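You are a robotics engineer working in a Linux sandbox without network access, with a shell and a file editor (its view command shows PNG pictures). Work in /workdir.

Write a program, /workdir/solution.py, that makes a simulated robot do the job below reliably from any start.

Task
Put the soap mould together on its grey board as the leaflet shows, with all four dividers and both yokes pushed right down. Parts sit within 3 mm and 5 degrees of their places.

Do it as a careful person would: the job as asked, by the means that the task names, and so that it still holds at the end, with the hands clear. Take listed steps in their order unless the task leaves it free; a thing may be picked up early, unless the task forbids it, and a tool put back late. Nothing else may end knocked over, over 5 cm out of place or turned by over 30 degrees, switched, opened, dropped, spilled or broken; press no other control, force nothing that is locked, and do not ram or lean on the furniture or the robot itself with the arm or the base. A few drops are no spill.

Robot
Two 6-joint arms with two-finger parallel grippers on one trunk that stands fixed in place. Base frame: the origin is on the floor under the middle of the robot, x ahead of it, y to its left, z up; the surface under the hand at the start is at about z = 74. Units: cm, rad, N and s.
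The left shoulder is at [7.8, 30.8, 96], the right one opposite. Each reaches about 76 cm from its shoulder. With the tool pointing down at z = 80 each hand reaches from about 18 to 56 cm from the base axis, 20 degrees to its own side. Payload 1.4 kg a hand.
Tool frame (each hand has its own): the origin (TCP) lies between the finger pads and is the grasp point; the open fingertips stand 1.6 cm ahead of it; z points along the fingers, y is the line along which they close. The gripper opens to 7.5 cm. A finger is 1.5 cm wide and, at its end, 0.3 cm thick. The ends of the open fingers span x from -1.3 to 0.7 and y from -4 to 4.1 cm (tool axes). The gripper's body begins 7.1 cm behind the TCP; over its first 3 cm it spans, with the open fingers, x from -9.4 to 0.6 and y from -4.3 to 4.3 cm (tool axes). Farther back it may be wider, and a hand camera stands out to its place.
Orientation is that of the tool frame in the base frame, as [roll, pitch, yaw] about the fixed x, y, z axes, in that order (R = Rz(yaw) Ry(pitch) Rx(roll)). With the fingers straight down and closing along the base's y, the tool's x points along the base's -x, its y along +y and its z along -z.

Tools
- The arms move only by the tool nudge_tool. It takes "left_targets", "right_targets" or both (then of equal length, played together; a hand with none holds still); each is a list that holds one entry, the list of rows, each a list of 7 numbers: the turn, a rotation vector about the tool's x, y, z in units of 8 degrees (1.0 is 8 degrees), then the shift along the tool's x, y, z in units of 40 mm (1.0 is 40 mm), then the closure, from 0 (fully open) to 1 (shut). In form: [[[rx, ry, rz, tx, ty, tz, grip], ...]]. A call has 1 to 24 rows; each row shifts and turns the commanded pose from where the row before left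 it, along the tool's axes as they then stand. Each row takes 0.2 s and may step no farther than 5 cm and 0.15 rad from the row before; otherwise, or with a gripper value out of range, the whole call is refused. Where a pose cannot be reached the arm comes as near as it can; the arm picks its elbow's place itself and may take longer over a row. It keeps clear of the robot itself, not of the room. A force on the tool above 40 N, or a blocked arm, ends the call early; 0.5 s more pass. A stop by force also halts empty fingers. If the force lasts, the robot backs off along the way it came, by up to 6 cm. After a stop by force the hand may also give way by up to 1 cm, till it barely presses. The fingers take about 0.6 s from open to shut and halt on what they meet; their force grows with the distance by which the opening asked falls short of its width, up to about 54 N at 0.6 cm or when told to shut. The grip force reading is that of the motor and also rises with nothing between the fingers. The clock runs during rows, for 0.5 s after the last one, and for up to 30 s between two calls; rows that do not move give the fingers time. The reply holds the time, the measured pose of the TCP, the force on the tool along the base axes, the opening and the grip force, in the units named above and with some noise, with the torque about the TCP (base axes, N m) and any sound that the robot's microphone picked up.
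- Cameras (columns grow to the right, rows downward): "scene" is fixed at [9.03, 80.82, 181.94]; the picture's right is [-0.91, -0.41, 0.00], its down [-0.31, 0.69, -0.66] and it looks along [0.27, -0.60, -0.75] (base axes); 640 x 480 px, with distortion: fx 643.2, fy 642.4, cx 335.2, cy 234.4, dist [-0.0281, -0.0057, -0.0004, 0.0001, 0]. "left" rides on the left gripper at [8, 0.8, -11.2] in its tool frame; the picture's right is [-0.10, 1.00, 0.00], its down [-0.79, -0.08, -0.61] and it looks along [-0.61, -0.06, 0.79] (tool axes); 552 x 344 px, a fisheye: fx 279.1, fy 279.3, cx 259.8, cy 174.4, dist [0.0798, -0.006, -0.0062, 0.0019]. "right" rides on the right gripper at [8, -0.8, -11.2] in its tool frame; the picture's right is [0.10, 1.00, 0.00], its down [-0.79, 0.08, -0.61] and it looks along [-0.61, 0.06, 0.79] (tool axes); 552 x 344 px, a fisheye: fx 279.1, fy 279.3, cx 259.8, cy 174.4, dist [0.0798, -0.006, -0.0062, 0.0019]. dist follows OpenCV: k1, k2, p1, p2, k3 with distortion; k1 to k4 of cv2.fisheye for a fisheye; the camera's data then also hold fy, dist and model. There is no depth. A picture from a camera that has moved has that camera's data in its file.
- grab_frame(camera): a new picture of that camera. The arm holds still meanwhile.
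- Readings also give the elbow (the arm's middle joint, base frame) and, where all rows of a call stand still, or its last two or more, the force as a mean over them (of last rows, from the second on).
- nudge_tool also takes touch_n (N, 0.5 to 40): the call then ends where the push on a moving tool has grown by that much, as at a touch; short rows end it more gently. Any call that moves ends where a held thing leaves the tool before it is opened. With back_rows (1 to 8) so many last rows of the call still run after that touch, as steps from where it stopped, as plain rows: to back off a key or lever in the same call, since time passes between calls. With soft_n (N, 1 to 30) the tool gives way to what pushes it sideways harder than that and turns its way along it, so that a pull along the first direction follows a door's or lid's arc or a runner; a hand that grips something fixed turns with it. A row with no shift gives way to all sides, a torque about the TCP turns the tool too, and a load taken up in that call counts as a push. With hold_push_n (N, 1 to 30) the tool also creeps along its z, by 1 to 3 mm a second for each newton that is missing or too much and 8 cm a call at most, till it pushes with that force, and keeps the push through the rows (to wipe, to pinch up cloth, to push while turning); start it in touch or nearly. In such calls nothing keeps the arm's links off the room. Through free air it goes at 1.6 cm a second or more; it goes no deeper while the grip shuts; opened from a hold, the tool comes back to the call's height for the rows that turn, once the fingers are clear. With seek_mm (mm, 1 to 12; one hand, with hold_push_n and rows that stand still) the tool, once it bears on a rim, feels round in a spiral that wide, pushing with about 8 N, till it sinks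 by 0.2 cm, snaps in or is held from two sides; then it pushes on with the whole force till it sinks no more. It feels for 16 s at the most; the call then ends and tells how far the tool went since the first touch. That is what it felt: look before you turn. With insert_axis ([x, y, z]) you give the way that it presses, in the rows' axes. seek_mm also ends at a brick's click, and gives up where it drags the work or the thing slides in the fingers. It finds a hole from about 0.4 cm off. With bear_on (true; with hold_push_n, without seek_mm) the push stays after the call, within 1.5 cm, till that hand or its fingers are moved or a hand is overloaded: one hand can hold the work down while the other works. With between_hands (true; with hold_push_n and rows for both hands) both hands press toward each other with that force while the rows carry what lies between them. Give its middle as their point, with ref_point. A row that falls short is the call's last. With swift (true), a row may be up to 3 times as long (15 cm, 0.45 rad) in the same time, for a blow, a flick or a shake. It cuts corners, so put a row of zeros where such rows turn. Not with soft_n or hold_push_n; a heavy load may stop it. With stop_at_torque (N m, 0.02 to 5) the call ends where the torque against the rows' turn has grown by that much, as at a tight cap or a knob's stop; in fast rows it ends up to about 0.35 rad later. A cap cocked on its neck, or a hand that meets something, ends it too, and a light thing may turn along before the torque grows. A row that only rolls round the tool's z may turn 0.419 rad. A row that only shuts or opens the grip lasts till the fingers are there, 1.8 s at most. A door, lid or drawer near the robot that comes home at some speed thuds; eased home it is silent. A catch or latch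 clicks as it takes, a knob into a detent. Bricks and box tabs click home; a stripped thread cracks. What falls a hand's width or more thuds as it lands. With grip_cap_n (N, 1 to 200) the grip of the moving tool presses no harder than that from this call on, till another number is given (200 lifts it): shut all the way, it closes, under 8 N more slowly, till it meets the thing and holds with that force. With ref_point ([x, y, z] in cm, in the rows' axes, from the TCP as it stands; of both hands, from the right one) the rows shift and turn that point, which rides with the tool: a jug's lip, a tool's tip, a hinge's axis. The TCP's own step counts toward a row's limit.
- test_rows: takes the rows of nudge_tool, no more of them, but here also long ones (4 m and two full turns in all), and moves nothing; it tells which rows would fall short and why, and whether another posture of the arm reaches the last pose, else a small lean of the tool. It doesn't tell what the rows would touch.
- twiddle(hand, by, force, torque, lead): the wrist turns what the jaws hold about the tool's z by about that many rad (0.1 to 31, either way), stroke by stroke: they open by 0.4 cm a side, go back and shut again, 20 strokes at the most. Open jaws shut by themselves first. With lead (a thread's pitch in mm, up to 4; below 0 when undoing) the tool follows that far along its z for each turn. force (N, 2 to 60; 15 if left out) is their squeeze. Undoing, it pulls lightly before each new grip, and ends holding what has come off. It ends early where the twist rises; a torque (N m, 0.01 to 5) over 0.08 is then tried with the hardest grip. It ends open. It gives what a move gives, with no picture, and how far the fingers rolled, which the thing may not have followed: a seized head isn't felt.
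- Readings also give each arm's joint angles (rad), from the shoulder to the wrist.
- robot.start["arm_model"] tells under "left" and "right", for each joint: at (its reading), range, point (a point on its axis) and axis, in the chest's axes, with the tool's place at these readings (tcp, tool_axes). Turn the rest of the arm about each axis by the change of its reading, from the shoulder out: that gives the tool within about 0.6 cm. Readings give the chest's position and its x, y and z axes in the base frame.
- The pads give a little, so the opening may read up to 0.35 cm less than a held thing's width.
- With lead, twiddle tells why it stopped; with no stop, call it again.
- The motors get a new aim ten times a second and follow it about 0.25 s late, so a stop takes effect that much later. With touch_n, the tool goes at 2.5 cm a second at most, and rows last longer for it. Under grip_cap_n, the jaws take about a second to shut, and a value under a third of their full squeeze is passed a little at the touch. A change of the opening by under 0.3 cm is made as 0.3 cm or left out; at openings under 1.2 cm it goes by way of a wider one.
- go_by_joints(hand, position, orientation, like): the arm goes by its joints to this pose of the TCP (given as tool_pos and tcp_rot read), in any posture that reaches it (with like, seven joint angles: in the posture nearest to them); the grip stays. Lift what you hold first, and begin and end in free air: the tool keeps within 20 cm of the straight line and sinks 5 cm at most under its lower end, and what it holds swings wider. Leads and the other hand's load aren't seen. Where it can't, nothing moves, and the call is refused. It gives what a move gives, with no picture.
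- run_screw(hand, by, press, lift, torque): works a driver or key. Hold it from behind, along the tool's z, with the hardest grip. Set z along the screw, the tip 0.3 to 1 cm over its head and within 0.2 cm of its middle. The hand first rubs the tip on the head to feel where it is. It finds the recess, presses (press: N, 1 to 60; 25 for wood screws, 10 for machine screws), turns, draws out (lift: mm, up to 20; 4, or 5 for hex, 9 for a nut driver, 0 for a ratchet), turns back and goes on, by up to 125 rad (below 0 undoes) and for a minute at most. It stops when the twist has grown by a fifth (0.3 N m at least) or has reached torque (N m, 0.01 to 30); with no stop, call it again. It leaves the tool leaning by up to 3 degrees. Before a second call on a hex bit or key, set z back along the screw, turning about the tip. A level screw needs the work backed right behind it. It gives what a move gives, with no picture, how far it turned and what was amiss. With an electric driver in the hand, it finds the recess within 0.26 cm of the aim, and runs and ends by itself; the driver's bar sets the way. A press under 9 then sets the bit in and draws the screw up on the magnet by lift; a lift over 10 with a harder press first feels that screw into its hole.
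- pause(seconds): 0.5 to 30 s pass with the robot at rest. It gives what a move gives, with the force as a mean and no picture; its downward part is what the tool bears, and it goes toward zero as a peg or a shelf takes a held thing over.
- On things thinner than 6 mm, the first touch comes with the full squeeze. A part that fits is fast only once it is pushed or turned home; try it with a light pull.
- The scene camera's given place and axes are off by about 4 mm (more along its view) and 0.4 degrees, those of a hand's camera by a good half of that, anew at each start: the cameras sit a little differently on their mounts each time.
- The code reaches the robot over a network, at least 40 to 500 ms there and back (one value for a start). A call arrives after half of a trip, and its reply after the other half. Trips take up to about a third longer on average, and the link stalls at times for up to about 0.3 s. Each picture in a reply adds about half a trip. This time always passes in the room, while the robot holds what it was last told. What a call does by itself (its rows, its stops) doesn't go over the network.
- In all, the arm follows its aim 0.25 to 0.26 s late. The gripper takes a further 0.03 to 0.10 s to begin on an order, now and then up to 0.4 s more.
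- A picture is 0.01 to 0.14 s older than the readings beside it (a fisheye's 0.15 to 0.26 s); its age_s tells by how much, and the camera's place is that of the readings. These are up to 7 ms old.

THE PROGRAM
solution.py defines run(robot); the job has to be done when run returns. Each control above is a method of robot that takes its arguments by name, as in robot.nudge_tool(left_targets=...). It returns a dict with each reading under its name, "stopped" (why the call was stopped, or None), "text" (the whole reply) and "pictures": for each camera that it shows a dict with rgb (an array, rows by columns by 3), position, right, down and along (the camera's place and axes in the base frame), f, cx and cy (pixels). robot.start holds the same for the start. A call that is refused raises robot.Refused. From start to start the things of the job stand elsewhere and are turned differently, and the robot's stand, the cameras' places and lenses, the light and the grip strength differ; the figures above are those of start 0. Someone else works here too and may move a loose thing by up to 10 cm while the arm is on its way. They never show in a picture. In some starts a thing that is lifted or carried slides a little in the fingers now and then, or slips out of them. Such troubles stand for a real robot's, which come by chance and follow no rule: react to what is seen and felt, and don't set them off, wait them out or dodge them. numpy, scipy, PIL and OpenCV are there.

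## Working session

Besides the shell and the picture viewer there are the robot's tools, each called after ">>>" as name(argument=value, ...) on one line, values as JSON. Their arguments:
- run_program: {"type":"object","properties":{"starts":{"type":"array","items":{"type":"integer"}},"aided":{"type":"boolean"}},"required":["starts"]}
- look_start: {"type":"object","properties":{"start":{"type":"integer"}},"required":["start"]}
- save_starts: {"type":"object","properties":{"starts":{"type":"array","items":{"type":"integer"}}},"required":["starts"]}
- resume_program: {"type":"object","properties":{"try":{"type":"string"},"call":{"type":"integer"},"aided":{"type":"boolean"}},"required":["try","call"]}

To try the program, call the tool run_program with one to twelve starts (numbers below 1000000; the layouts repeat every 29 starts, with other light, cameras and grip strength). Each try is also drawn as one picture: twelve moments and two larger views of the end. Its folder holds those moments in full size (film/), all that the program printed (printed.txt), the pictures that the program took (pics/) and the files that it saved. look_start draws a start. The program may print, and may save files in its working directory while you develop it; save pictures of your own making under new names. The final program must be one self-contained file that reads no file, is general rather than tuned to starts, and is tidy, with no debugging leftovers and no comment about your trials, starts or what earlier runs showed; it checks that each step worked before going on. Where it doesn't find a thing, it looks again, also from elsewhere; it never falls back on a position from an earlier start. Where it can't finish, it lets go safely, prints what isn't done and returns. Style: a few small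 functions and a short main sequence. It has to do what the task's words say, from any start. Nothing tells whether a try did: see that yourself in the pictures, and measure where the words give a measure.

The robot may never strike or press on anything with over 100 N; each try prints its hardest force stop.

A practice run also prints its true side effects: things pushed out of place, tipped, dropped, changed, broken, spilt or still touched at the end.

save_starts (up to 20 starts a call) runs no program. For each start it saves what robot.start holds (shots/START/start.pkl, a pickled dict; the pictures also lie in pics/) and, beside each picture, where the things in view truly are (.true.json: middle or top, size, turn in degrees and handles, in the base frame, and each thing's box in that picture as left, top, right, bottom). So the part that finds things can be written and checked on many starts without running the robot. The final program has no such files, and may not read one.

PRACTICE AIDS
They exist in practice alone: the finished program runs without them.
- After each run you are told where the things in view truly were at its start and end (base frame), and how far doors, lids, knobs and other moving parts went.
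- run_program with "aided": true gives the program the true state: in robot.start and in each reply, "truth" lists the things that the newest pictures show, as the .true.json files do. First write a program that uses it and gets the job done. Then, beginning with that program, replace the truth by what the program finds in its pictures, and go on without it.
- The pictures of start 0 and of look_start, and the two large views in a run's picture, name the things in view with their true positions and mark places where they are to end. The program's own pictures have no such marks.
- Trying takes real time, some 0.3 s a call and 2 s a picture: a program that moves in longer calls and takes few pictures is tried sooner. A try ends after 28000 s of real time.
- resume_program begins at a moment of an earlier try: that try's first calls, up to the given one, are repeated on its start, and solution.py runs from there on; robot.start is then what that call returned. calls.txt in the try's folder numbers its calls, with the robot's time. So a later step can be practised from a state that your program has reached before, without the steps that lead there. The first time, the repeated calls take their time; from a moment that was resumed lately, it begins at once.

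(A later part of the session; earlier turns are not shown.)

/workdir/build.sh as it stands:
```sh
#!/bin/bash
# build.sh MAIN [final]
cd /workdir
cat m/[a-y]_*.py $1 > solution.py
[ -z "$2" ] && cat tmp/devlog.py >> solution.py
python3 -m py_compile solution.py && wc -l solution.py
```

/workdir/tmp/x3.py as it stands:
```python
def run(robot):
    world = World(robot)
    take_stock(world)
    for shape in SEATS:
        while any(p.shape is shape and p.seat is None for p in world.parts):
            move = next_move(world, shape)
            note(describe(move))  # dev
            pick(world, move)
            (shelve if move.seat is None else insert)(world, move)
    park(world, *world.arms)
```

```bash
cd /workdir; cat m/g_plan.py m/h_survey.py m/i_choice.py m/j_pick.py m/k_insert.py
```

```text
# ---------------------------------------------------------------- planning motions

def hand_balls(gap, step):
    """The hand as balls (x, y, z, radius) in the tool's axes, with their safety margins."""
    balls = []
    for z in np.arange(1.6, -6, -2 * step):
        x0, thick = [np.interp(-z, -FINGER[:, 0], FINGER[:, i]) for i in (1, 2)]
        balls += [(x, side * (gap / 2 + thick), z, .1) for side in (-1, 1)
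                  for x in np.linspace(x0, .6, 2 + int((.6 - x0) / step / (1 if z > -2 else 2)))]
    balls += [(x, y, -8, 1.8) for x in (-8.5, -4.4, -.3) for y in (-3.5, 0, 3.5)]
    balls += [(8.3, 0, -11.6, 2.5), (4, 0, -12, 1.5), (-4.4, 0, -12, 4), (-4.4, 0, -16.6, 3.8)]
    return np.array(balls)


WRIST_BALLS = np.array([(3.5, 0, 0, 3.8), (6.5, 0, 0, 3.8), (0, 0, WRIST, 4.5)])


def load_balls(shape, pose):
    xs = np.linspace(-1, 1, int(shape.half_length) + 2) * shape.half_length
    corners = np.array(list(product(xs, [0], (.6, shape.height - .6))))
    return np.c_[put(pose, corners), np.full(len(corners), .8)]


def clearance(world, arm, q, balls, ignore=()):
    """The room that the hand has at each of these joint readings; -9 where it cannot be there."""
    room, fine = np.full(q.shape[:-1], -9.), slack(q) > 0
    if fine.any():
        q, x = q[fine], world.belief.x
        wrist = arm.root(x) @ wrist_pose(q + arm.errors(q, x))
        centres = np.hstack([put(arm.tool(q), balls[:, :3]), put(wrist, WRIST_BALLS[:, :3])])
        distance = world.distance(centres.reshape(-1, 3), arm, ignore).reshape(len(q), -1)
        room[fine] = (distance - np.r_[balls[:, 3], WRIST_BALLS[:, 3]]).min(1)
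    return room


def route(world, arm, start, goal, balls):
    """Joint readings that lead from start to goal through two turning points, with as much room as can be found."""
    ends, random = np.array([start, goal]), np.random.default_rng(0)
    tools, outward = forward(ends), np.c_[np.cos(ends[:, 0]), np.sin(ends[:, 0])]
    fractions = np.linspace(0, 1, 9)[1:, None, None, None]

    def rate(choices):
        """A choice moves each end inward and upward, and some way toward the other end."""
        inward, up, toward = np.moveaxis(choices, -1, 0)
        vias = backward(shift(-inward * outward[:, 0], -inward * outward[:, 1], up) @ tools)
        vias += toward[..., None] * np.array([vias[:, 1], vias[:, 0]]).swapaxes(0, 1) - toward[..., None] * vias
        points = np.concatenate([np.tile(start, (len(vias), 1, 1)), vias, np.tile(goal, (len(vias), 1, 1))], 1)
        legs = np.diff(points, axis=1)
        middle = points[:, 1] + np.linspace(0, 1, 17)[:, None, None] * legs[:, 1]
        samples = np.vstack([(points[:, :3:2] + fractions * legs[:, ::2]).swapaxes(1, 2).reshape(16, -1, 6), middle])
        room = clearance(world, arm, samples, balls)
        return np.exp(-room / .7).sum(0) + .3 * np.nansum(length(legs), 1), room.min(0), points[:, 1:]

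    best = np.array([(0, 0, .3)] * 2)
    cost, room, path = [v[0] for v in rate(best[None])]
    for scale in (1, .6, .35) if room < 2.5 else ():
        choices = best + scale * random.normal((2, 3, -.1), (5, 4, .15), (40, 2, 3))
        choices[..., 2] = np.clip(choices[..., 2], 0, .5)
        costs, rooms, paths = rate(choices)
        if costs.min() < cost:
            cost, room, path, best = [v[costs.argmin()] for v in (costs, rooms, paths, choices)]
    return path, room


def travel(world, arm, goal):
    balls = hand_balls(arm.gap, 1.5)
    if arm.load:
        balls = np.vstack([balls, load_balls(arm.load.shape, arm.load.own_pose())])
    path, room = route(world, arm, arm.q, goal, balls)
    if room < min(0, clearance(world, arm, np.array([arm.q, goal]), balls).min()) - .3:
        raise Trouble(f'no free way for the {arm.name} arm')
    arm.follow(path, 2.5 if arm.load else 4)


def viewpoint(world, arm, target, distance, turn=0.):
    """Joint readings from which the camera sees the target beyond the fingers, or None."""
    farther, lean, aside = np.array(list(product((1, 1.15, 1.3, 1.5), range(-20, 51, 5), range(-60, 61, 20)))).T
    way = target - arm.root(world.belief.x)[:3, 3]
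    sight = about(Y, -20 * DEG)
    tools = (shift(*target) @ about(Z, np.arctan2(way[Y], way[X]) + turn + aside * DEG) @ about(Y, -lean * DEG) @ sight
             @ shift(0, 0, distance * farther) @ inv(sight) @ DOWN @ shift(*-arm.mount[:3, 3]))
    q = arm.joints(tools)
    cost = abs(lean) / 20 + 4 * farther + abs(aside) / 40
    cost[(slack(q) < .05) | (clearance(world, arm, q, hand_balls(WIDE, 1.5)) < .7)] = np.inf
    return q[cost.argmin()] if np.isfinite(cost.min()) else None


def park(world, *arms):
    for arm in arms:
        if length(arm.q - arm.rest) > .2:
            travel(world, arm, arm.rest)


def call_up(world, arm, goal):
    """Takes the other arm out of the way, then sends this one to its goal."""
    park(world, *[other for other in world.arms if other is not arm])
    travel(world, arm, goal)


# ---------------------------------------------------------------- the survey

SURVEY = [(0, 0, 0), (10, -13, 30), (32, -14, 0), (33, 2, -30), (26, 12, 30), (4, 11, -20),
          (-12, -12, -30), (-32, -13, 0), (-38, 3, 30), (-28, 14, 0), (-18, 4, -40)]


def look(world, arm, target, distance=30, turn=0.):
    """A picture of the target, or None where this arm can't get one."""
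    q = viewpoint(world, arm, np.array(target, float), distance, turn)
    if q is not None:
        call_up(world, arm, q)
        return arm.picture()


def find_board(world, arm):
    """Looks from where the hand is, then round the table in front of the robot."""
    if world.find_board(arm.picture(), True):
        return
    for x, y in product((40, 52, 30), (-10, -35, 10)):
        picture = look(world, arm, (x, y, 0), 36)
        if picture and world.find_board(picture, True):
            return
    raise Trouble('the board was not found')


def nearest_arm(world, point):
    return min(world.arms, key=lambda arm: length(arm.root(world.belief.x)[:2, 3] - point[:2]))


def survey(world):
    right, left = world.arms
    find_board(world, right)
    pictures = []
    for arm in right, left:
        spots = [spot for spot in SURVEY if nearest_arm(world, np.array(spot)) is arm]
        if arm is left and spots:
            for turn in 0, -40, 40:
                picture = look(world, arm, (-3, 0, 0), 32, turn * DEG)
                if picture and world.find_board(picture, False):
                    pictures.append(picture)
                    break
        for x, y, turn in spots:
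            picture = look(world, arm, (x, y, 2), 30, turn * DEG)
            if picture:
                world.learn(picture, 20, .01)
                pictures.append(picture)
    return pictures


def standing(shape):
    return spread((.5, .5, .1), (2, .5, 3)) if shape in (LONG, CROSS) else STANDING


def find_parts(world, pictures):
    """Adds the parts that are still missing, as far as these pictures show them."""
    new = []
    for shape, seats in SEATS.items():
        missing = len(seats) - sum(part.shape is shape for part in world.parts)
        if missing:
            taken = footprints(world.parts, 1, GRID)
            for pose in spot_parts(pictures, shape, RACK_FLOOR * (shape in (LONG, CROSS)), taken)[:missing]:
                new.append(Thing(world.belief, shape, pose, standing(shape)))
                world.parts.append(new[-1])
    for reach, trust in (12, .01), (6, .03), (3, 1):
        due, found = np.ones(len(new)), np.zeros(len(new))
        for picture in pictures:
            world.learn(picture, reach, trust)
            due, found = due + [p.shown for p in new], found + [p.shown * p.match for p in new]
        for part in new:
            if part.shape in GROOVED and groove_side(pictures, part) < 0:
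                part.reset(part.pose() @ about(Z, np.pi), STANDING / 2)
    for part, share in zip(new, found / due):
        if share < .4:
            world.parts.remove(part)


def take_stock(world):
    """Finds the board, the parts and what stands in the way."""
    pictures = survey(world)
    for picture in pictures:
        world.learn(picture, 6, .03)
    find_parts(world, pictures)
    world.set_heights(carve(pictures, world.board + world.parts))


# ---------------------------------------------------------------- choosing what to do next

# How far from its near end the fingers may take a part and how far below its top (best first), and their play on letting go.
HOLDS = {SIDE: ((9, 7.5, 6), (1.3, .4), 1.6), END: ((4.5, 6, 3), (1.3, .4), 1.6), LONG: ((5.6, 4.3), (1,), 1.6),
         CROSS: ((2.3, 1.6), (.8,), 1.6), YOKE: ((5.6, 4.6), (-.1,), .35)}
# The heights over its seat at which a part can catch on its way down, and which parts take it.
LEDGES = {SIDE: [1.15], END: [5.5], LONG: [4.7], CROSS: [4.7, 2.25], YOKE: [2.2, 1.2]}
RECEIVERS = {SIDE: None, END: SIDE, LONG: END, CROSS: LONG, YOKE: SIDE}
HOVER = 4.5
# Ways to come down on a part: the hand's sideways lean, the play between the fingers, and how awkward that is.
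APPROACHES = [(tip * DEG, play + abs(tip) / 25, abs(tip) / 7 + 4 - 2 * play)
              for play in (2, 1.1) for tip in (0, -10, 10, -20, 20)]
Move = namedtuple('Move', 'cost part arm grasp tip gap goal seat')


def grasps(shape):
    """Tool poses in a part's axes, and how awkward each is."""
    spots, depths, _ = HOLDS[shape]
    flip, spot, depth, lean = np.array(list(product((0, 180), range(len(spots)), range(len(depths)), range(-20, 36, 5)))).T
    tcp = shift(np.take(spots, spot) - shape.half_length, 0, shape.height - np.take(depths, depth))
    return about(Z, flip * DEG) @ tcp @ about(Y, -lean * DEG) @ DOWN, .4 * spot + 3 * depth + (lean / 15)**2


def tipped(pose, tip):
    """The pose leant about the x axis through its own origin."""
    origin = shift(*np.moveaxis(pose[..., :3, 3], -1, 0))
    return origin @ about(X, tip) @ inv(origin) @ pose


def strain(world, arm, part, tools, rise, play):
    """How hard it is for the hand to be at each of these poses and to rise from it; infinite where it can't."""
    q = arm.joints(np.array([tools, shift(0, 0, rise) @ tools]))
    cost = np.where(slack(q) > .04, 3 * np.exp(-slack(q) / .1), np.inf).sum(0)
    fine = np.isfinite(cost)
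    room = clearance(world, arm, q[:, fine], hand_balls(2 * part.shape.half_width + play, .75), [part]).min(0)
    cost[fine] += np.where(room > -.05, 3 * np.exp(-room / .4), np.inf)
    return cost


def shelves(world, part):
    """Poses in which a part can stand on the plate while the grip is changed."""
    poses = np.array([flat(0, y, yaw * DEG, PLATE.height) for y in (0, -2, 2) for yaw in range(-180, 180, 10)])
    ends = put(poses, load_balls(part.shape, shift(0, 0, 0))[:, :3])
    beside = [box_distance(put(inv(p.pose()), ends), p.shape.bounds) for p in world.parts if p.seat is not None]
    return poses[np.min(beside + [6.1 - abs(ends[..., Y])], (0, 2)) > 1.3]


def ways_in(shape, seat):
    """Poses in which a part may be put into its seat, and how awkward each is. A side may lean, for more reach."""
    if shape is SIDE:
        tips = np.array([0, 3, 5, 7])
        return tipped(seat, tips * DEG), .8 * tips
    flips = np.array([0] if shape is END else [0, np.pi])
    return seat @ about(Z, flips), 0 * flips


def moves(world, part, seats):
    """The best first move toward each seat: straight there, or to the plate for a change of grip."""
    shape, arms = part.shape, [arm for arm in world.arms if arm.tied]
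    holds, awkward = grasps(shape)

    def strains(tools, rise, play):
        return np.array([strain(world, arm, part, tools, rise, play) for arm in arms])

    picks = np.array([strains(part.pose() @ tipped(holds, tip), HOVER, play) + extra for tip, play, extra in APPROACHES])
    take, found, stops = (picks.min(0) + awkward + part.failed)[:, None], [], None
    for seat in seats:
        goals, extra = ways_in(shape, seat)
        place = strains(goals[:, None] @ holds, LEDGES[shape][0] + 1.5, HOLDS[shape][2]) + extra[:, None]
        cost = take + place
        if cost.min() > 12 and shape in GROOVED:
            if stops is None:
                stops = shelves(world, part)
                there = strains(stops[:, None] @ holds, HOVER, 2)
            detour = take + there + (there + awkward + place.min(1)[:, None]).min((0, 2))[:, None] + 10
            if detour.size and detour.min() < cost.min():
                cost, goals, seat = detour, stops, None
        a, g, h = np.unravel_index(cost.argmin(), cost.shape)
        tip, play, _ = APPROACHES[picks[:, a, h].argmin()]
        found.append(Move(cost.min(), part, arms[a], holds[h], tip, 2 * shape.half_width + play, goals[g], seat))
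    return found


def next_move(world, shape):
    """The move toward the first free seat, with the loose parts shared out among the free seats in the easiest way."""
    seats = [s for s in SEATS[shape] if not any(p.seat is s for p in world.parts)]
    table = [moves(world, p, seats) for p in world.parts if p.shape is shape and p.seat is None]
    shares = [[table[i][j] for j, i in enumerate(order)] for order in permutations(range(len(table)))]
    best = min(shares, key=lambda share: sum(min(m.cost, 99) for m in share) + .01 * min(share[0].cost, 99))
    if np.isinf(best[0].cost):
        raise Trouble(f'no way to bring a {shape.name} to its place')
    return best[0]


# ---------------------------------------------------------------- picking up

IN_HAND = spread((.2, .05, .2), (.5, 2, .5))
SLIDE = spread((.1, .003, .1), (.02, 1, .02))


def watch_load(world, arm):
    """Finds out by a picture how the part now sits in the fingers."""
    part, picture = arm.load, arm.picture()
    part.loosen(SLIDE)
    for other in world.parts:
        if other.seat is not None:
            other.loosen(SEATED / 3)
    world.learn(picture, 12)
    note('  load', part.shown, round(part.match, 2), 'open', arm.opening, untwist(part.own_pose() @ inv(part.origin)) / spread(1, 1))  # dev


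def pick(world, move):
    part, arm = move.part, move.arm
    arm.gap = move.gap
    grip = part.pose() @ tipped(move.grasp, move.tip)
    call_up(world, arm, arm.joints(shift(0, 0, HOVER) @ grip))
    for _ in range(3):
        part.loosen(standing(part.shape) / 2)
        world.learn(arm.picture(), 20)
        note('  seen', part.shown, round(part.match, 2), untwist(inv(grip) @ part.pose() @ tipped(move.grasp, move.tip)) / spread(1, 1))  # dev
        if part.match < .4:
            raise Trouble(f'the {part.shape.name} is not where it was')
        grip = part.pose() @ tipped(move.grasp, move.tip)
        if length((arm.tool() - grip)[:2, 3]) < .4:
            break
        arm.glide(shift(0, 0, HOVER) @ grip)
    arm.glide(grip)
    note('  down', untwist(inv(grip) @ arm.tool()) / spread(1, 1))  # dev
    arm.set_gap(0)
    off = untwist(inv(grip) @ arm.tool()) * (1, 0, 1, 0, 1, 0)
    part.reset(inv(move.grasp @ twist(off)), IN_HAND, arm)
    arm.load, part.seat = part, None
    arm.rise(7)
    watch_load(world, arm)


# ---------------------------------------------------------------- putting in

SEATED = spread((.06, .06, .03), (.8, .2, .3))
SEARCH = [(0, 0), (0, 0), (0, 0), (0, .05), (0, -.05), (.08, 0), (-.08, 0), (0, .1), (0, -.1), (0, 0), (.15, 0), (-.15, 0)]


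def feet(shape, pose):
    """Both ends of a part's lower edge."""
    return put(pose, np.outer((-1, 1), (shape.half_length, 0, 0)))


def level(pose):
    return flat(*pose[:2, 3], heading(pose), pose[Z, 3])


def misfit(part, goal):
    """How far each end of the part's lower edge is from the goal: along, across and up."""
    return feet(part.shape, inv(level(goal)) @ part.pose()) - feet(part.shape, np.eye(4))


def place_of(world, move):
    """The move's goal, shifted and turned as the parts that take this one really sit."""
    shape = move.part.shape
    takers = [p for p in world.parts if p.shape is RECEIVERS[shape] and p.seat is not None]
    if not takers:
        return move.goal
    ends = []
    for end in feet(shape, shift(0, 0, LEDGES[shape][0]) @ move.goal):
        taker = min(takers, key=lambda p: length(p.seat[:3, 3] - end))
        ends.append(put(taker.pose() @ inv(taker.seat), end[None])[0])
    (x, y, _), (dx, dy, _) = np.mean(ends, 0), ends[1] - ends[0]
    return flat(x, y, np.arctan2(dy, dx), move.goal[Z, 3])


def carry(arm, goal, *heights, **options):
    """Takes the load to these heights over the goal, one after the other."""
    arm.glide(*[shift(0, 0, height) @ goal @ inv(arm.load.own_pose()) for height in heights], pace=.3, **options)


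def lined_up(part, goal, height):
    along, across, up = misfit(part, goal).T
    return abs(along.mean()) < .07 and abs(across).max() < .045 and abs(up - height).max() < .25


def line_up(world, move, offset, height):
    """Brings the load over its place. Friction lets the joints land a little differently each time, so it comes
    down anew till the readings, and then a picture, show it in line."""
    for _ in range(4):
        goal = place_of(world, move) @ offset
        for _ in range(5):
            carry(move.arm, goal, height + .5, height)
            note('    miss', misfit(move.part, goal).T.ravel()[1:] * 10)  # dev
            if lined_up(move.part, goal, height):
                break
        watch_load(world, move.arm)
        goal = place_of(world, move) @ offset
        note('    SEEN', misfit(move.part, goal).T.ravel()[1:] * 10)  # dev
        if lined_up(move.part, goal, height):
            break
    return goal


def pass_ledge(world, move, ledge):
    for along, across in SEARCH:
        goal = line_up(world, move, shift(along, across, 0), ledge + .35)
        carry(move.arm, goal, ledge - .7, free=False)
        note('  dip', ledge, misfit(move.part, goal).T.ravel()[1:] * 10)  # dev
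        watch_load(world, move.arm)
        note('  DIP', ledge, misfit(move.part, place_of(world, move)).T.ravel()[1:] * 10, along, across)  # dev
        if misfit(move.part, goal)[:, Z].max() < ledge - .42:
            return
        move.arm.rise(.6)
    raise Trouble(f'the {move.part.shape.name} does not go in')


def let_go(world, arm, play, seat):
    part = arm.load
    pose = part.pose()
    arm.set_gap(2 * part.shape.half_width + play)
    if seat is not None and pose[:2, X] @ seat[:2, X] < 0:
        pose = pose @ about(Z, np.pi)
    part.reset(level(pose), 2 * SEATED)
    arm.load, part.seat = None, seat
    arm.rise(HOVER)
    world.learn(arm.picture(), 6)
    for p in world.parts:  # dev
        if p.seat is not None: note('  LEFT', p.shape.name, p.shown, round(p.match, 2), untwist(inv(p.seat) @ p.pose()) / spread(.1, 1))  # dev


def insert(world, move):
    part, arm, ledges = move.part, move.arm, LEDGES[move.part.shape]
    travel(world, arm, arm.joints(shift(0, 0, ledges[0] + 1.5) @ move.goal @ inv(part.own_pose())))
    watch_load(world, arm)
    for ledge in ledges:
        pass_ledge(world, move, ledge)
    goal = place_of(world, move)
    if ledges[-1] > 2:
        carry(arm, goal, 1.2, free=False)
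        note('  half', misfit(part, goal).T.ravel()[1:] * 10)  # dev
    carry(arm, goal, -.4, free=False)
    note('  down', misfit(part, goal).T.ravel()[1:] * 10)  # dev
    watch_load(world, arm)
    note('  DOWN', misfit(part, goal).T.ravel()[1:] * 10)  # dev
    let_go(world, arm, HOLDS[part.shape][2], move.seat)


def shelve(world, move):
    part, arm = move.part, move.arm
    travel(world, arm, arm.joints(shift(0, 0, 2) @ move.goal @ inv(part.own_pose())))
    watch_load(world, arm)
    carry(arm, move.goal, -.2, free=False)
    let_go(world, arm, 2, None)
```

```bash
cd /workdir; cat tmp/lib.py; ./build.sh tmp/x3.py
```

```text
import glob,pickle,sys,time,json
for f in sorted(glob.glob('/workdir/m/[a-y]_*.py')): exec(compile(open(f).read(),f,'exec'))
np.set_printoptions(precision=2,suppress=True,linewidth=190)
TRUTH=pickle.load(open('/workdir/tmp/truth.pkl','rb'))
def true_board(s):
    L=[t for t in TRUTH[s%29] if t['name']=='long divider'][0]
    return flat(*L['centre'][:2],L['yaw']*DEG,74)@flat(-6.5,21.4,-90*DEG)
def draw(pic,things,sc=2,poses=None):
    o=cv2.resize(np.clip(255*(pic.rgb[...,::-1]/255.)**.7,0,255).astype(np.uint8),None,fx=sc,fy=sc,interpolation=cv2.INTER_CUBIC)
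    scene=[(t.shape,inv(pic.pose)@t.pose()) for t in things] if poses is None else poses
    e=Edges(pic,scene,range(len(scene))); off,w=e.find(pic,2)
    for u,c,ww,f in zip((e.uv+.5)*sc-.5,e.crisp,w,off): cv2.circle(o,tuple(u.round().astype(int)),0,(0,255,0) if ww>0 and abs(f)<.8 else (0,0,255) if c else (255,0,255),-1)
    return o
def mont(ims,cols,f='/workdir/tmp/a.png'):
    ims=list(ims)
    while len(ims)%cols: ims.append(ims[0]*0)
    cv2.imwrite(f,np.vstack([np.hstack(ims[i:i+cols]) for i in range(0,len(ims),cols)]))
def shots_of(run):
    d=glob.glob(f'/workdir/runs/{run}')[0]; st,L=pickle.load(open(d+'/log.pkl','rb')); fs=[f for f in sorted(glob.glob(d+'/pics/*.png'),key=lambda f:int(f.split('/')[-1].split('_')[0])) if '/000_' not in f]
    out=[]; last=st
    for n,k,r in L:
        if n=='grab_frame':
            f=fs[len(out)]; r['pictures'][k['camera']]['rgb']=cv2.imread(f)[...,::-1].copy(); out.append((k['camera'],last,r,f))
        elif 'right_tool_pos' in r: last=r
    return st,out,L
def replay_survey(run,n=99):
    st,S,L=shots_of(run)
    class R: start=st
    w=World(R); P=[]; seen=set()
    for h,last,r,f in S[:n]:
        a=[a for a in w.arms if a.name==h][0]; a.read(last); p=Picture(r['pictures'][h],a); p.shot=r['pictures'][h]
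        if h not in seen:
            ok=w.find_board(p,not seen); seen.add(h)
        else: ok=w.learn(p,20,.01)
        p.ok=ok; p.stat=[(int(t.shown),round(float(t.match),2)) for t in w.board]; P.append(p)
    return w,P
KIND={'mould side':(SIDE,180),'mould end':(END,90),'yoke':(YOKE,90),'long divider':(LONG,0),'cross divider':(CROSS,90)}
def true_parts(s,truth=None):
    B=inv(true_board(s)); return [(KIND[t['name']][0],B@flat(*t['centre'][:2],(t['yaw']+KIND[t['name']][1])*DEG,t['foot_top_z'][0])) for t in truth or TRUTH[s%29] if t['name'] in KIND]
def reading(st,r,h):
    T=shift(*r[h+'_tool_pos']); T[:3,:3]=Rotation.from_euler('xyz',r[h+'_tcp_rot']).as_matrix()
    return inv(shift(*np.add(SHOULDERS[h],st['chest position'])))@T
def track(run):
    """per call: name, hand, aims (rows), q, reply"""
    st,L=pickle.load(open(glob.glob(f'/workdir/runs/{run}')[0]+'/log.pkl','rb')); A={h:reading(st,st,h) for h in SHOULDERS}; out=[]; last=None
    for i,(n,k,r) in enumerate(L):
        if n=='nudge_tool':
            h=[h for h in SHOULDERS if h+'_targets' in k][0]; aims=[A[h]]
            for row in k[h+'_targets'][0]: aims.append(aims[-1]@twist(np.r_[np.array(row[3:6])*4,np.array(row[:3])*8*DEG]))
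            A[h]=aims[-1]; last=h,backward(np.array(aims))
        elif n=='go_by_joints':
            h=k['hand']; A[h]=reading(st,{h+'_tool_pos':k['position'],h+'_tcp_rot':k['orientation']},h); last=h,backward(np.array([A[h]]*2))
        elif n!='pause' or last is None: continue
        out.append((i+1,n,last[0],last[1],backward(reading(st,r,last[0])),r))
    return out
def jac(q):
    T=forward(q); D=forward(q+1e-6*np.eye(6)); return np.c_[(D[:,:3,3]-T[:3,3])/100,Rotation.from_matrix(D[:,:3,:3]@T[:3,:3].T).as_rotvec()].T/1e-6
1242 solution.py
```

>>> run_program(starts=[11,14,8], aided=true)

```text
start 11: the program ran to its end; ended at 784 s after 528 calls; force stops 0; side effects: none; picture: runs/016_start11/film.png
truly, at the start (base frame, cm): mould side middle [34.4, 16.1, 76.8], turned 169.0 degrees; mould end middle [26.2, -33.8, 76.7], turned -3.0 degrees; yoke middle [31.4, 35.6, 75.5], turned -102.0 degrees; mould side middle [31.0, 25.3, 76.8], turned 179.0 degrees; mould end middle [32.5, -34.5, 76.7], turned -13.0 degrees; yoke middle [21.0, -5.4, 75.5], turned -25.0 degrees; long divider middle [42.0, -23.3, 76.9], turned 0.0 degrees; cross divider middle [42.0, -27.1, 76.9], turned -90.0 degrees; cross divider middle [42.0, -30.9, 76.9], turned -90.0 degrees; cross divider middle [42.0, -34.7, 76.9], turned -90.0 degrees; leaflet middle [57.6, 0.0, 88.7], turned -90.0 degrees; scent can middle [48.7, 43.0, 83.0], turned -90.0 degrees; green coupling middle [30.7, 48.9, 74.9], turned 180.0 degrees; blue coupling middle [35.3, 48.9, 74.9], turned -180.0 degrees
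truly, at the end (base frame, cm): mould side middle [42.3, -1.9, 78.2], turned -90.0 degrees; mould end middle [35.4, -11.7, 78.1], turned -90.0 degrees; yoke middle [35.5, 10.2, 80.2], turned -90.0 degrees; mould side middle [28.6, -2.0, 78.2], turned 90.0 degrees; mould end middle [35.4, 7.8, 78.1], turned 90.0 degrees; yoke middle [21.0, -5.4, 75.5], turned -25.0 degrees; long divider middle [35.4, -1.9, 78.5], turned 90.0 degrees; cross divider middle [35.5, 2.6, 78.5], turned -90.0 degrees; cross divider middle [35.4, -1.9, 78.5], turned -90.0 degrees; cross divider middle [35.4, -6.3, 78.5], turned -90.0 degrees; yellow coupling middle [25.7, 48.9, 74.9], turned 180.0 degrees; red coupling middle [20.7, 48.9, 74.9], turned 180.0 degrees; green coupling middle [30.7, 48.9, 74.9], turned 180.0 degrees; scent can middle [48.7, 43.0, 83.0], turned -90.0 degrees; blue coupling middle [35.3, 48.9, 74.9], turned -180.0 degrees; leaflet middle [57.6, 0.0, 88.7], turned -90.0 degrees
]), **options)
    ~~~~~~~~~^^^^^^^^^^^^^^^^^^^^^^^^^^^^^^^
  File "solution.py", line 459, in play
    raise Trouble(f'the {self.name} arm was stopped')
<run_path>.Trouble: the right arm was stopped

calls 528 pictures 126 cpu 50

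start 14: the program ran to its end; ended at 859 s after 504 calls; force stops 0; side effects: none; picture: runs/016_start14/film.png
truly, at the start (base frame, cm): mould side middle [40.8, 28.1, 76.8], turned -6.0 degrees; mould end middle [29.4, -41.1, 76.7], turned -110.0 degrees; yoke middle [42.8, 20.3, 75.5], turned -81.0 degrees; mould side middle [37.1, 11.9, 76.8], turned 179.0 degrees; mould end middle [28.7, -24.7, 76.7], turned 165.0 degrees; yoke middle [26.5, -1.8, 75.5], turned -170.0 degrees; long divider middle [47.0, -28.3, 76.9], turned 0.0 degrees; cross divider middle [47.0, -32.1, 76.9], turned -90.0 degrees; cross divider middle [47.0, -35.9, 76.9], turned -90.0 degrees; cross divider middle [47.0, -39.7, 76.9], turned -90.0 degrees; leaflet middle [62.6, -5.0, 88.7], turned -90.0 degrees; red coupling middle [25.7, 43.9, 74.9], turned 180.0 degrees; scent can middle [53.7, 38.0, 83.0], turned -90.0 degrees; yellow coupling middle [30.7, 43.9, 74.9], turned 180.0 degrees
truly, at the end (base frame, cm): mould side middle [47.4, -7.1, 78.2], turned -90.0 degrees; mould end middle [40.5, -16.8, 78.1], turned -90.0 degrees; yoke middle [40.5, 5.1, 80.2], turned -90.0 degrees; mould side middle [33.6, -7.0, 78.2], turned 90.0 degrees; mould end middle [40.4, 2.7, 78.1], turned 90.0 degrees; yoke middle [40.5, -19.3, 80.2], turned 90.0 degrees; long divider middle [40.6, -6.9, 78.5], turned 90.0 degrees; cross divider middle [40.5, -2.4, 78.5], turned -89.0 degrees; cross divider middle [40.5, -6.9, 78.5], turned -90.0 degrees; cross divider middle [40.5, -11.4, 78.5], turned -89.0 degrees; red coupling middle [25.7, 43.9, 74.9], turned 180.0 degrees; yellow coupling middle [30.7, 43.9, 74.9], turned 180.0 degrees; green coupling middle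 [35.7, 43.9, 74.9], turned 180.0 degrees; blue coupling middle [40.3, 43.9, 74.9], turned -180.0 degrees; scent can middle [53.7, 38.0, 83.0], turned -90.0 degrees; colour can middle [53.7, 51.0, 83.0], turned -90.0 degrees
calls 504 pictures 120 cpu 54

start 8: the program ran to its end; ended at 991 s after 699 calls; force stops 0; side effects: none; picture: runs/016_start8/film.png
truly, at the start (base frame, cm): mould side middle [41.3, 17.6, 76.8], turned 0.0 degrees; mould end middle [30.0, -25.8, 76.7], turned -152.0 degrees; yoke middle [36.9, 30.8, 75.5], turned 101.0 degrees; mould side middle [47.1, 23.7, 76.8], turned -180.0 degrees; mould end middle [42.8, -31.8, 76.7], turned 9.0 degrees; yoke middle [32.3, 1.6, 75.5], turned 174.0 degrees; long divider middle [52.0, -23.3, 76.9], turned 0.0 degrees; cross divider middle [52.0, -27.1, 76.9], turned -90.0 degrees; cross divider middle [52.0, -30.9, 76.9], turned -90.0 degrees; cross divider middle [52.0, -34.7, 76.9], turned -90.0 degrees; leaflet middle [67.6, 0.0, 88.7], turned -90.0 degrees
truly, at the end (base frame, cm): mould side middle [52.3, -2.0, 78.2], turned -90.0 degrees; mould end middle [45.5, -11.8, 78.1], turned -90.0 degrees; yoke middle [45.5, 10.2, 80.2], turned 90.0 degrees; mould side middle [38.6, -2.1, 78.2], turned 90.0 degrees; mould end middle [45.5, 7.8, 78.1], turned 90.0 degrees; yoke middle [26.7, -15.1, 74.8], turned 0.0 degrees; long divider middle [45.4, -1.9, 78.5], turned 90.0 degrees; cross divider middle [45.5, -6.4, 78.5], turned -90.0 degrees; cross divider middle [45.5, -1.9, 78.5], turned -90.0 degrees; cross divider middle [45.5, 2.6, 78.5], turned -90.0 degrees; red coupling middle [30.7, 48.9, 74.9], turned 180.0 degrees; yellow coupling middle [35.7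, 48.9, 74.9], turned 180.0 degrees; green coupling middle [40.7, 48.9, 74.9], turned 180.0 degrees; blue coupling middle [45.3, 48.9, 74.9], turned -180.0 degrees; leaflet middle [67.6, 0.0, 88.7], turned -90.0 degrees; scent can middle [58.7, 43.0, 83.0], turned -90.0 degrees
]), **options)
    ~~~~~~~~~^^^^^^^^^^^^^^^^^^^^^^^^^^^^^^^
  File "solution.py", line 459, in play
    raise Trouble(f'the {self.name} arm was stopped')
<run_path>.Trouble: the right arm was stopped

calls 699 pictures 159 cpu 64
```

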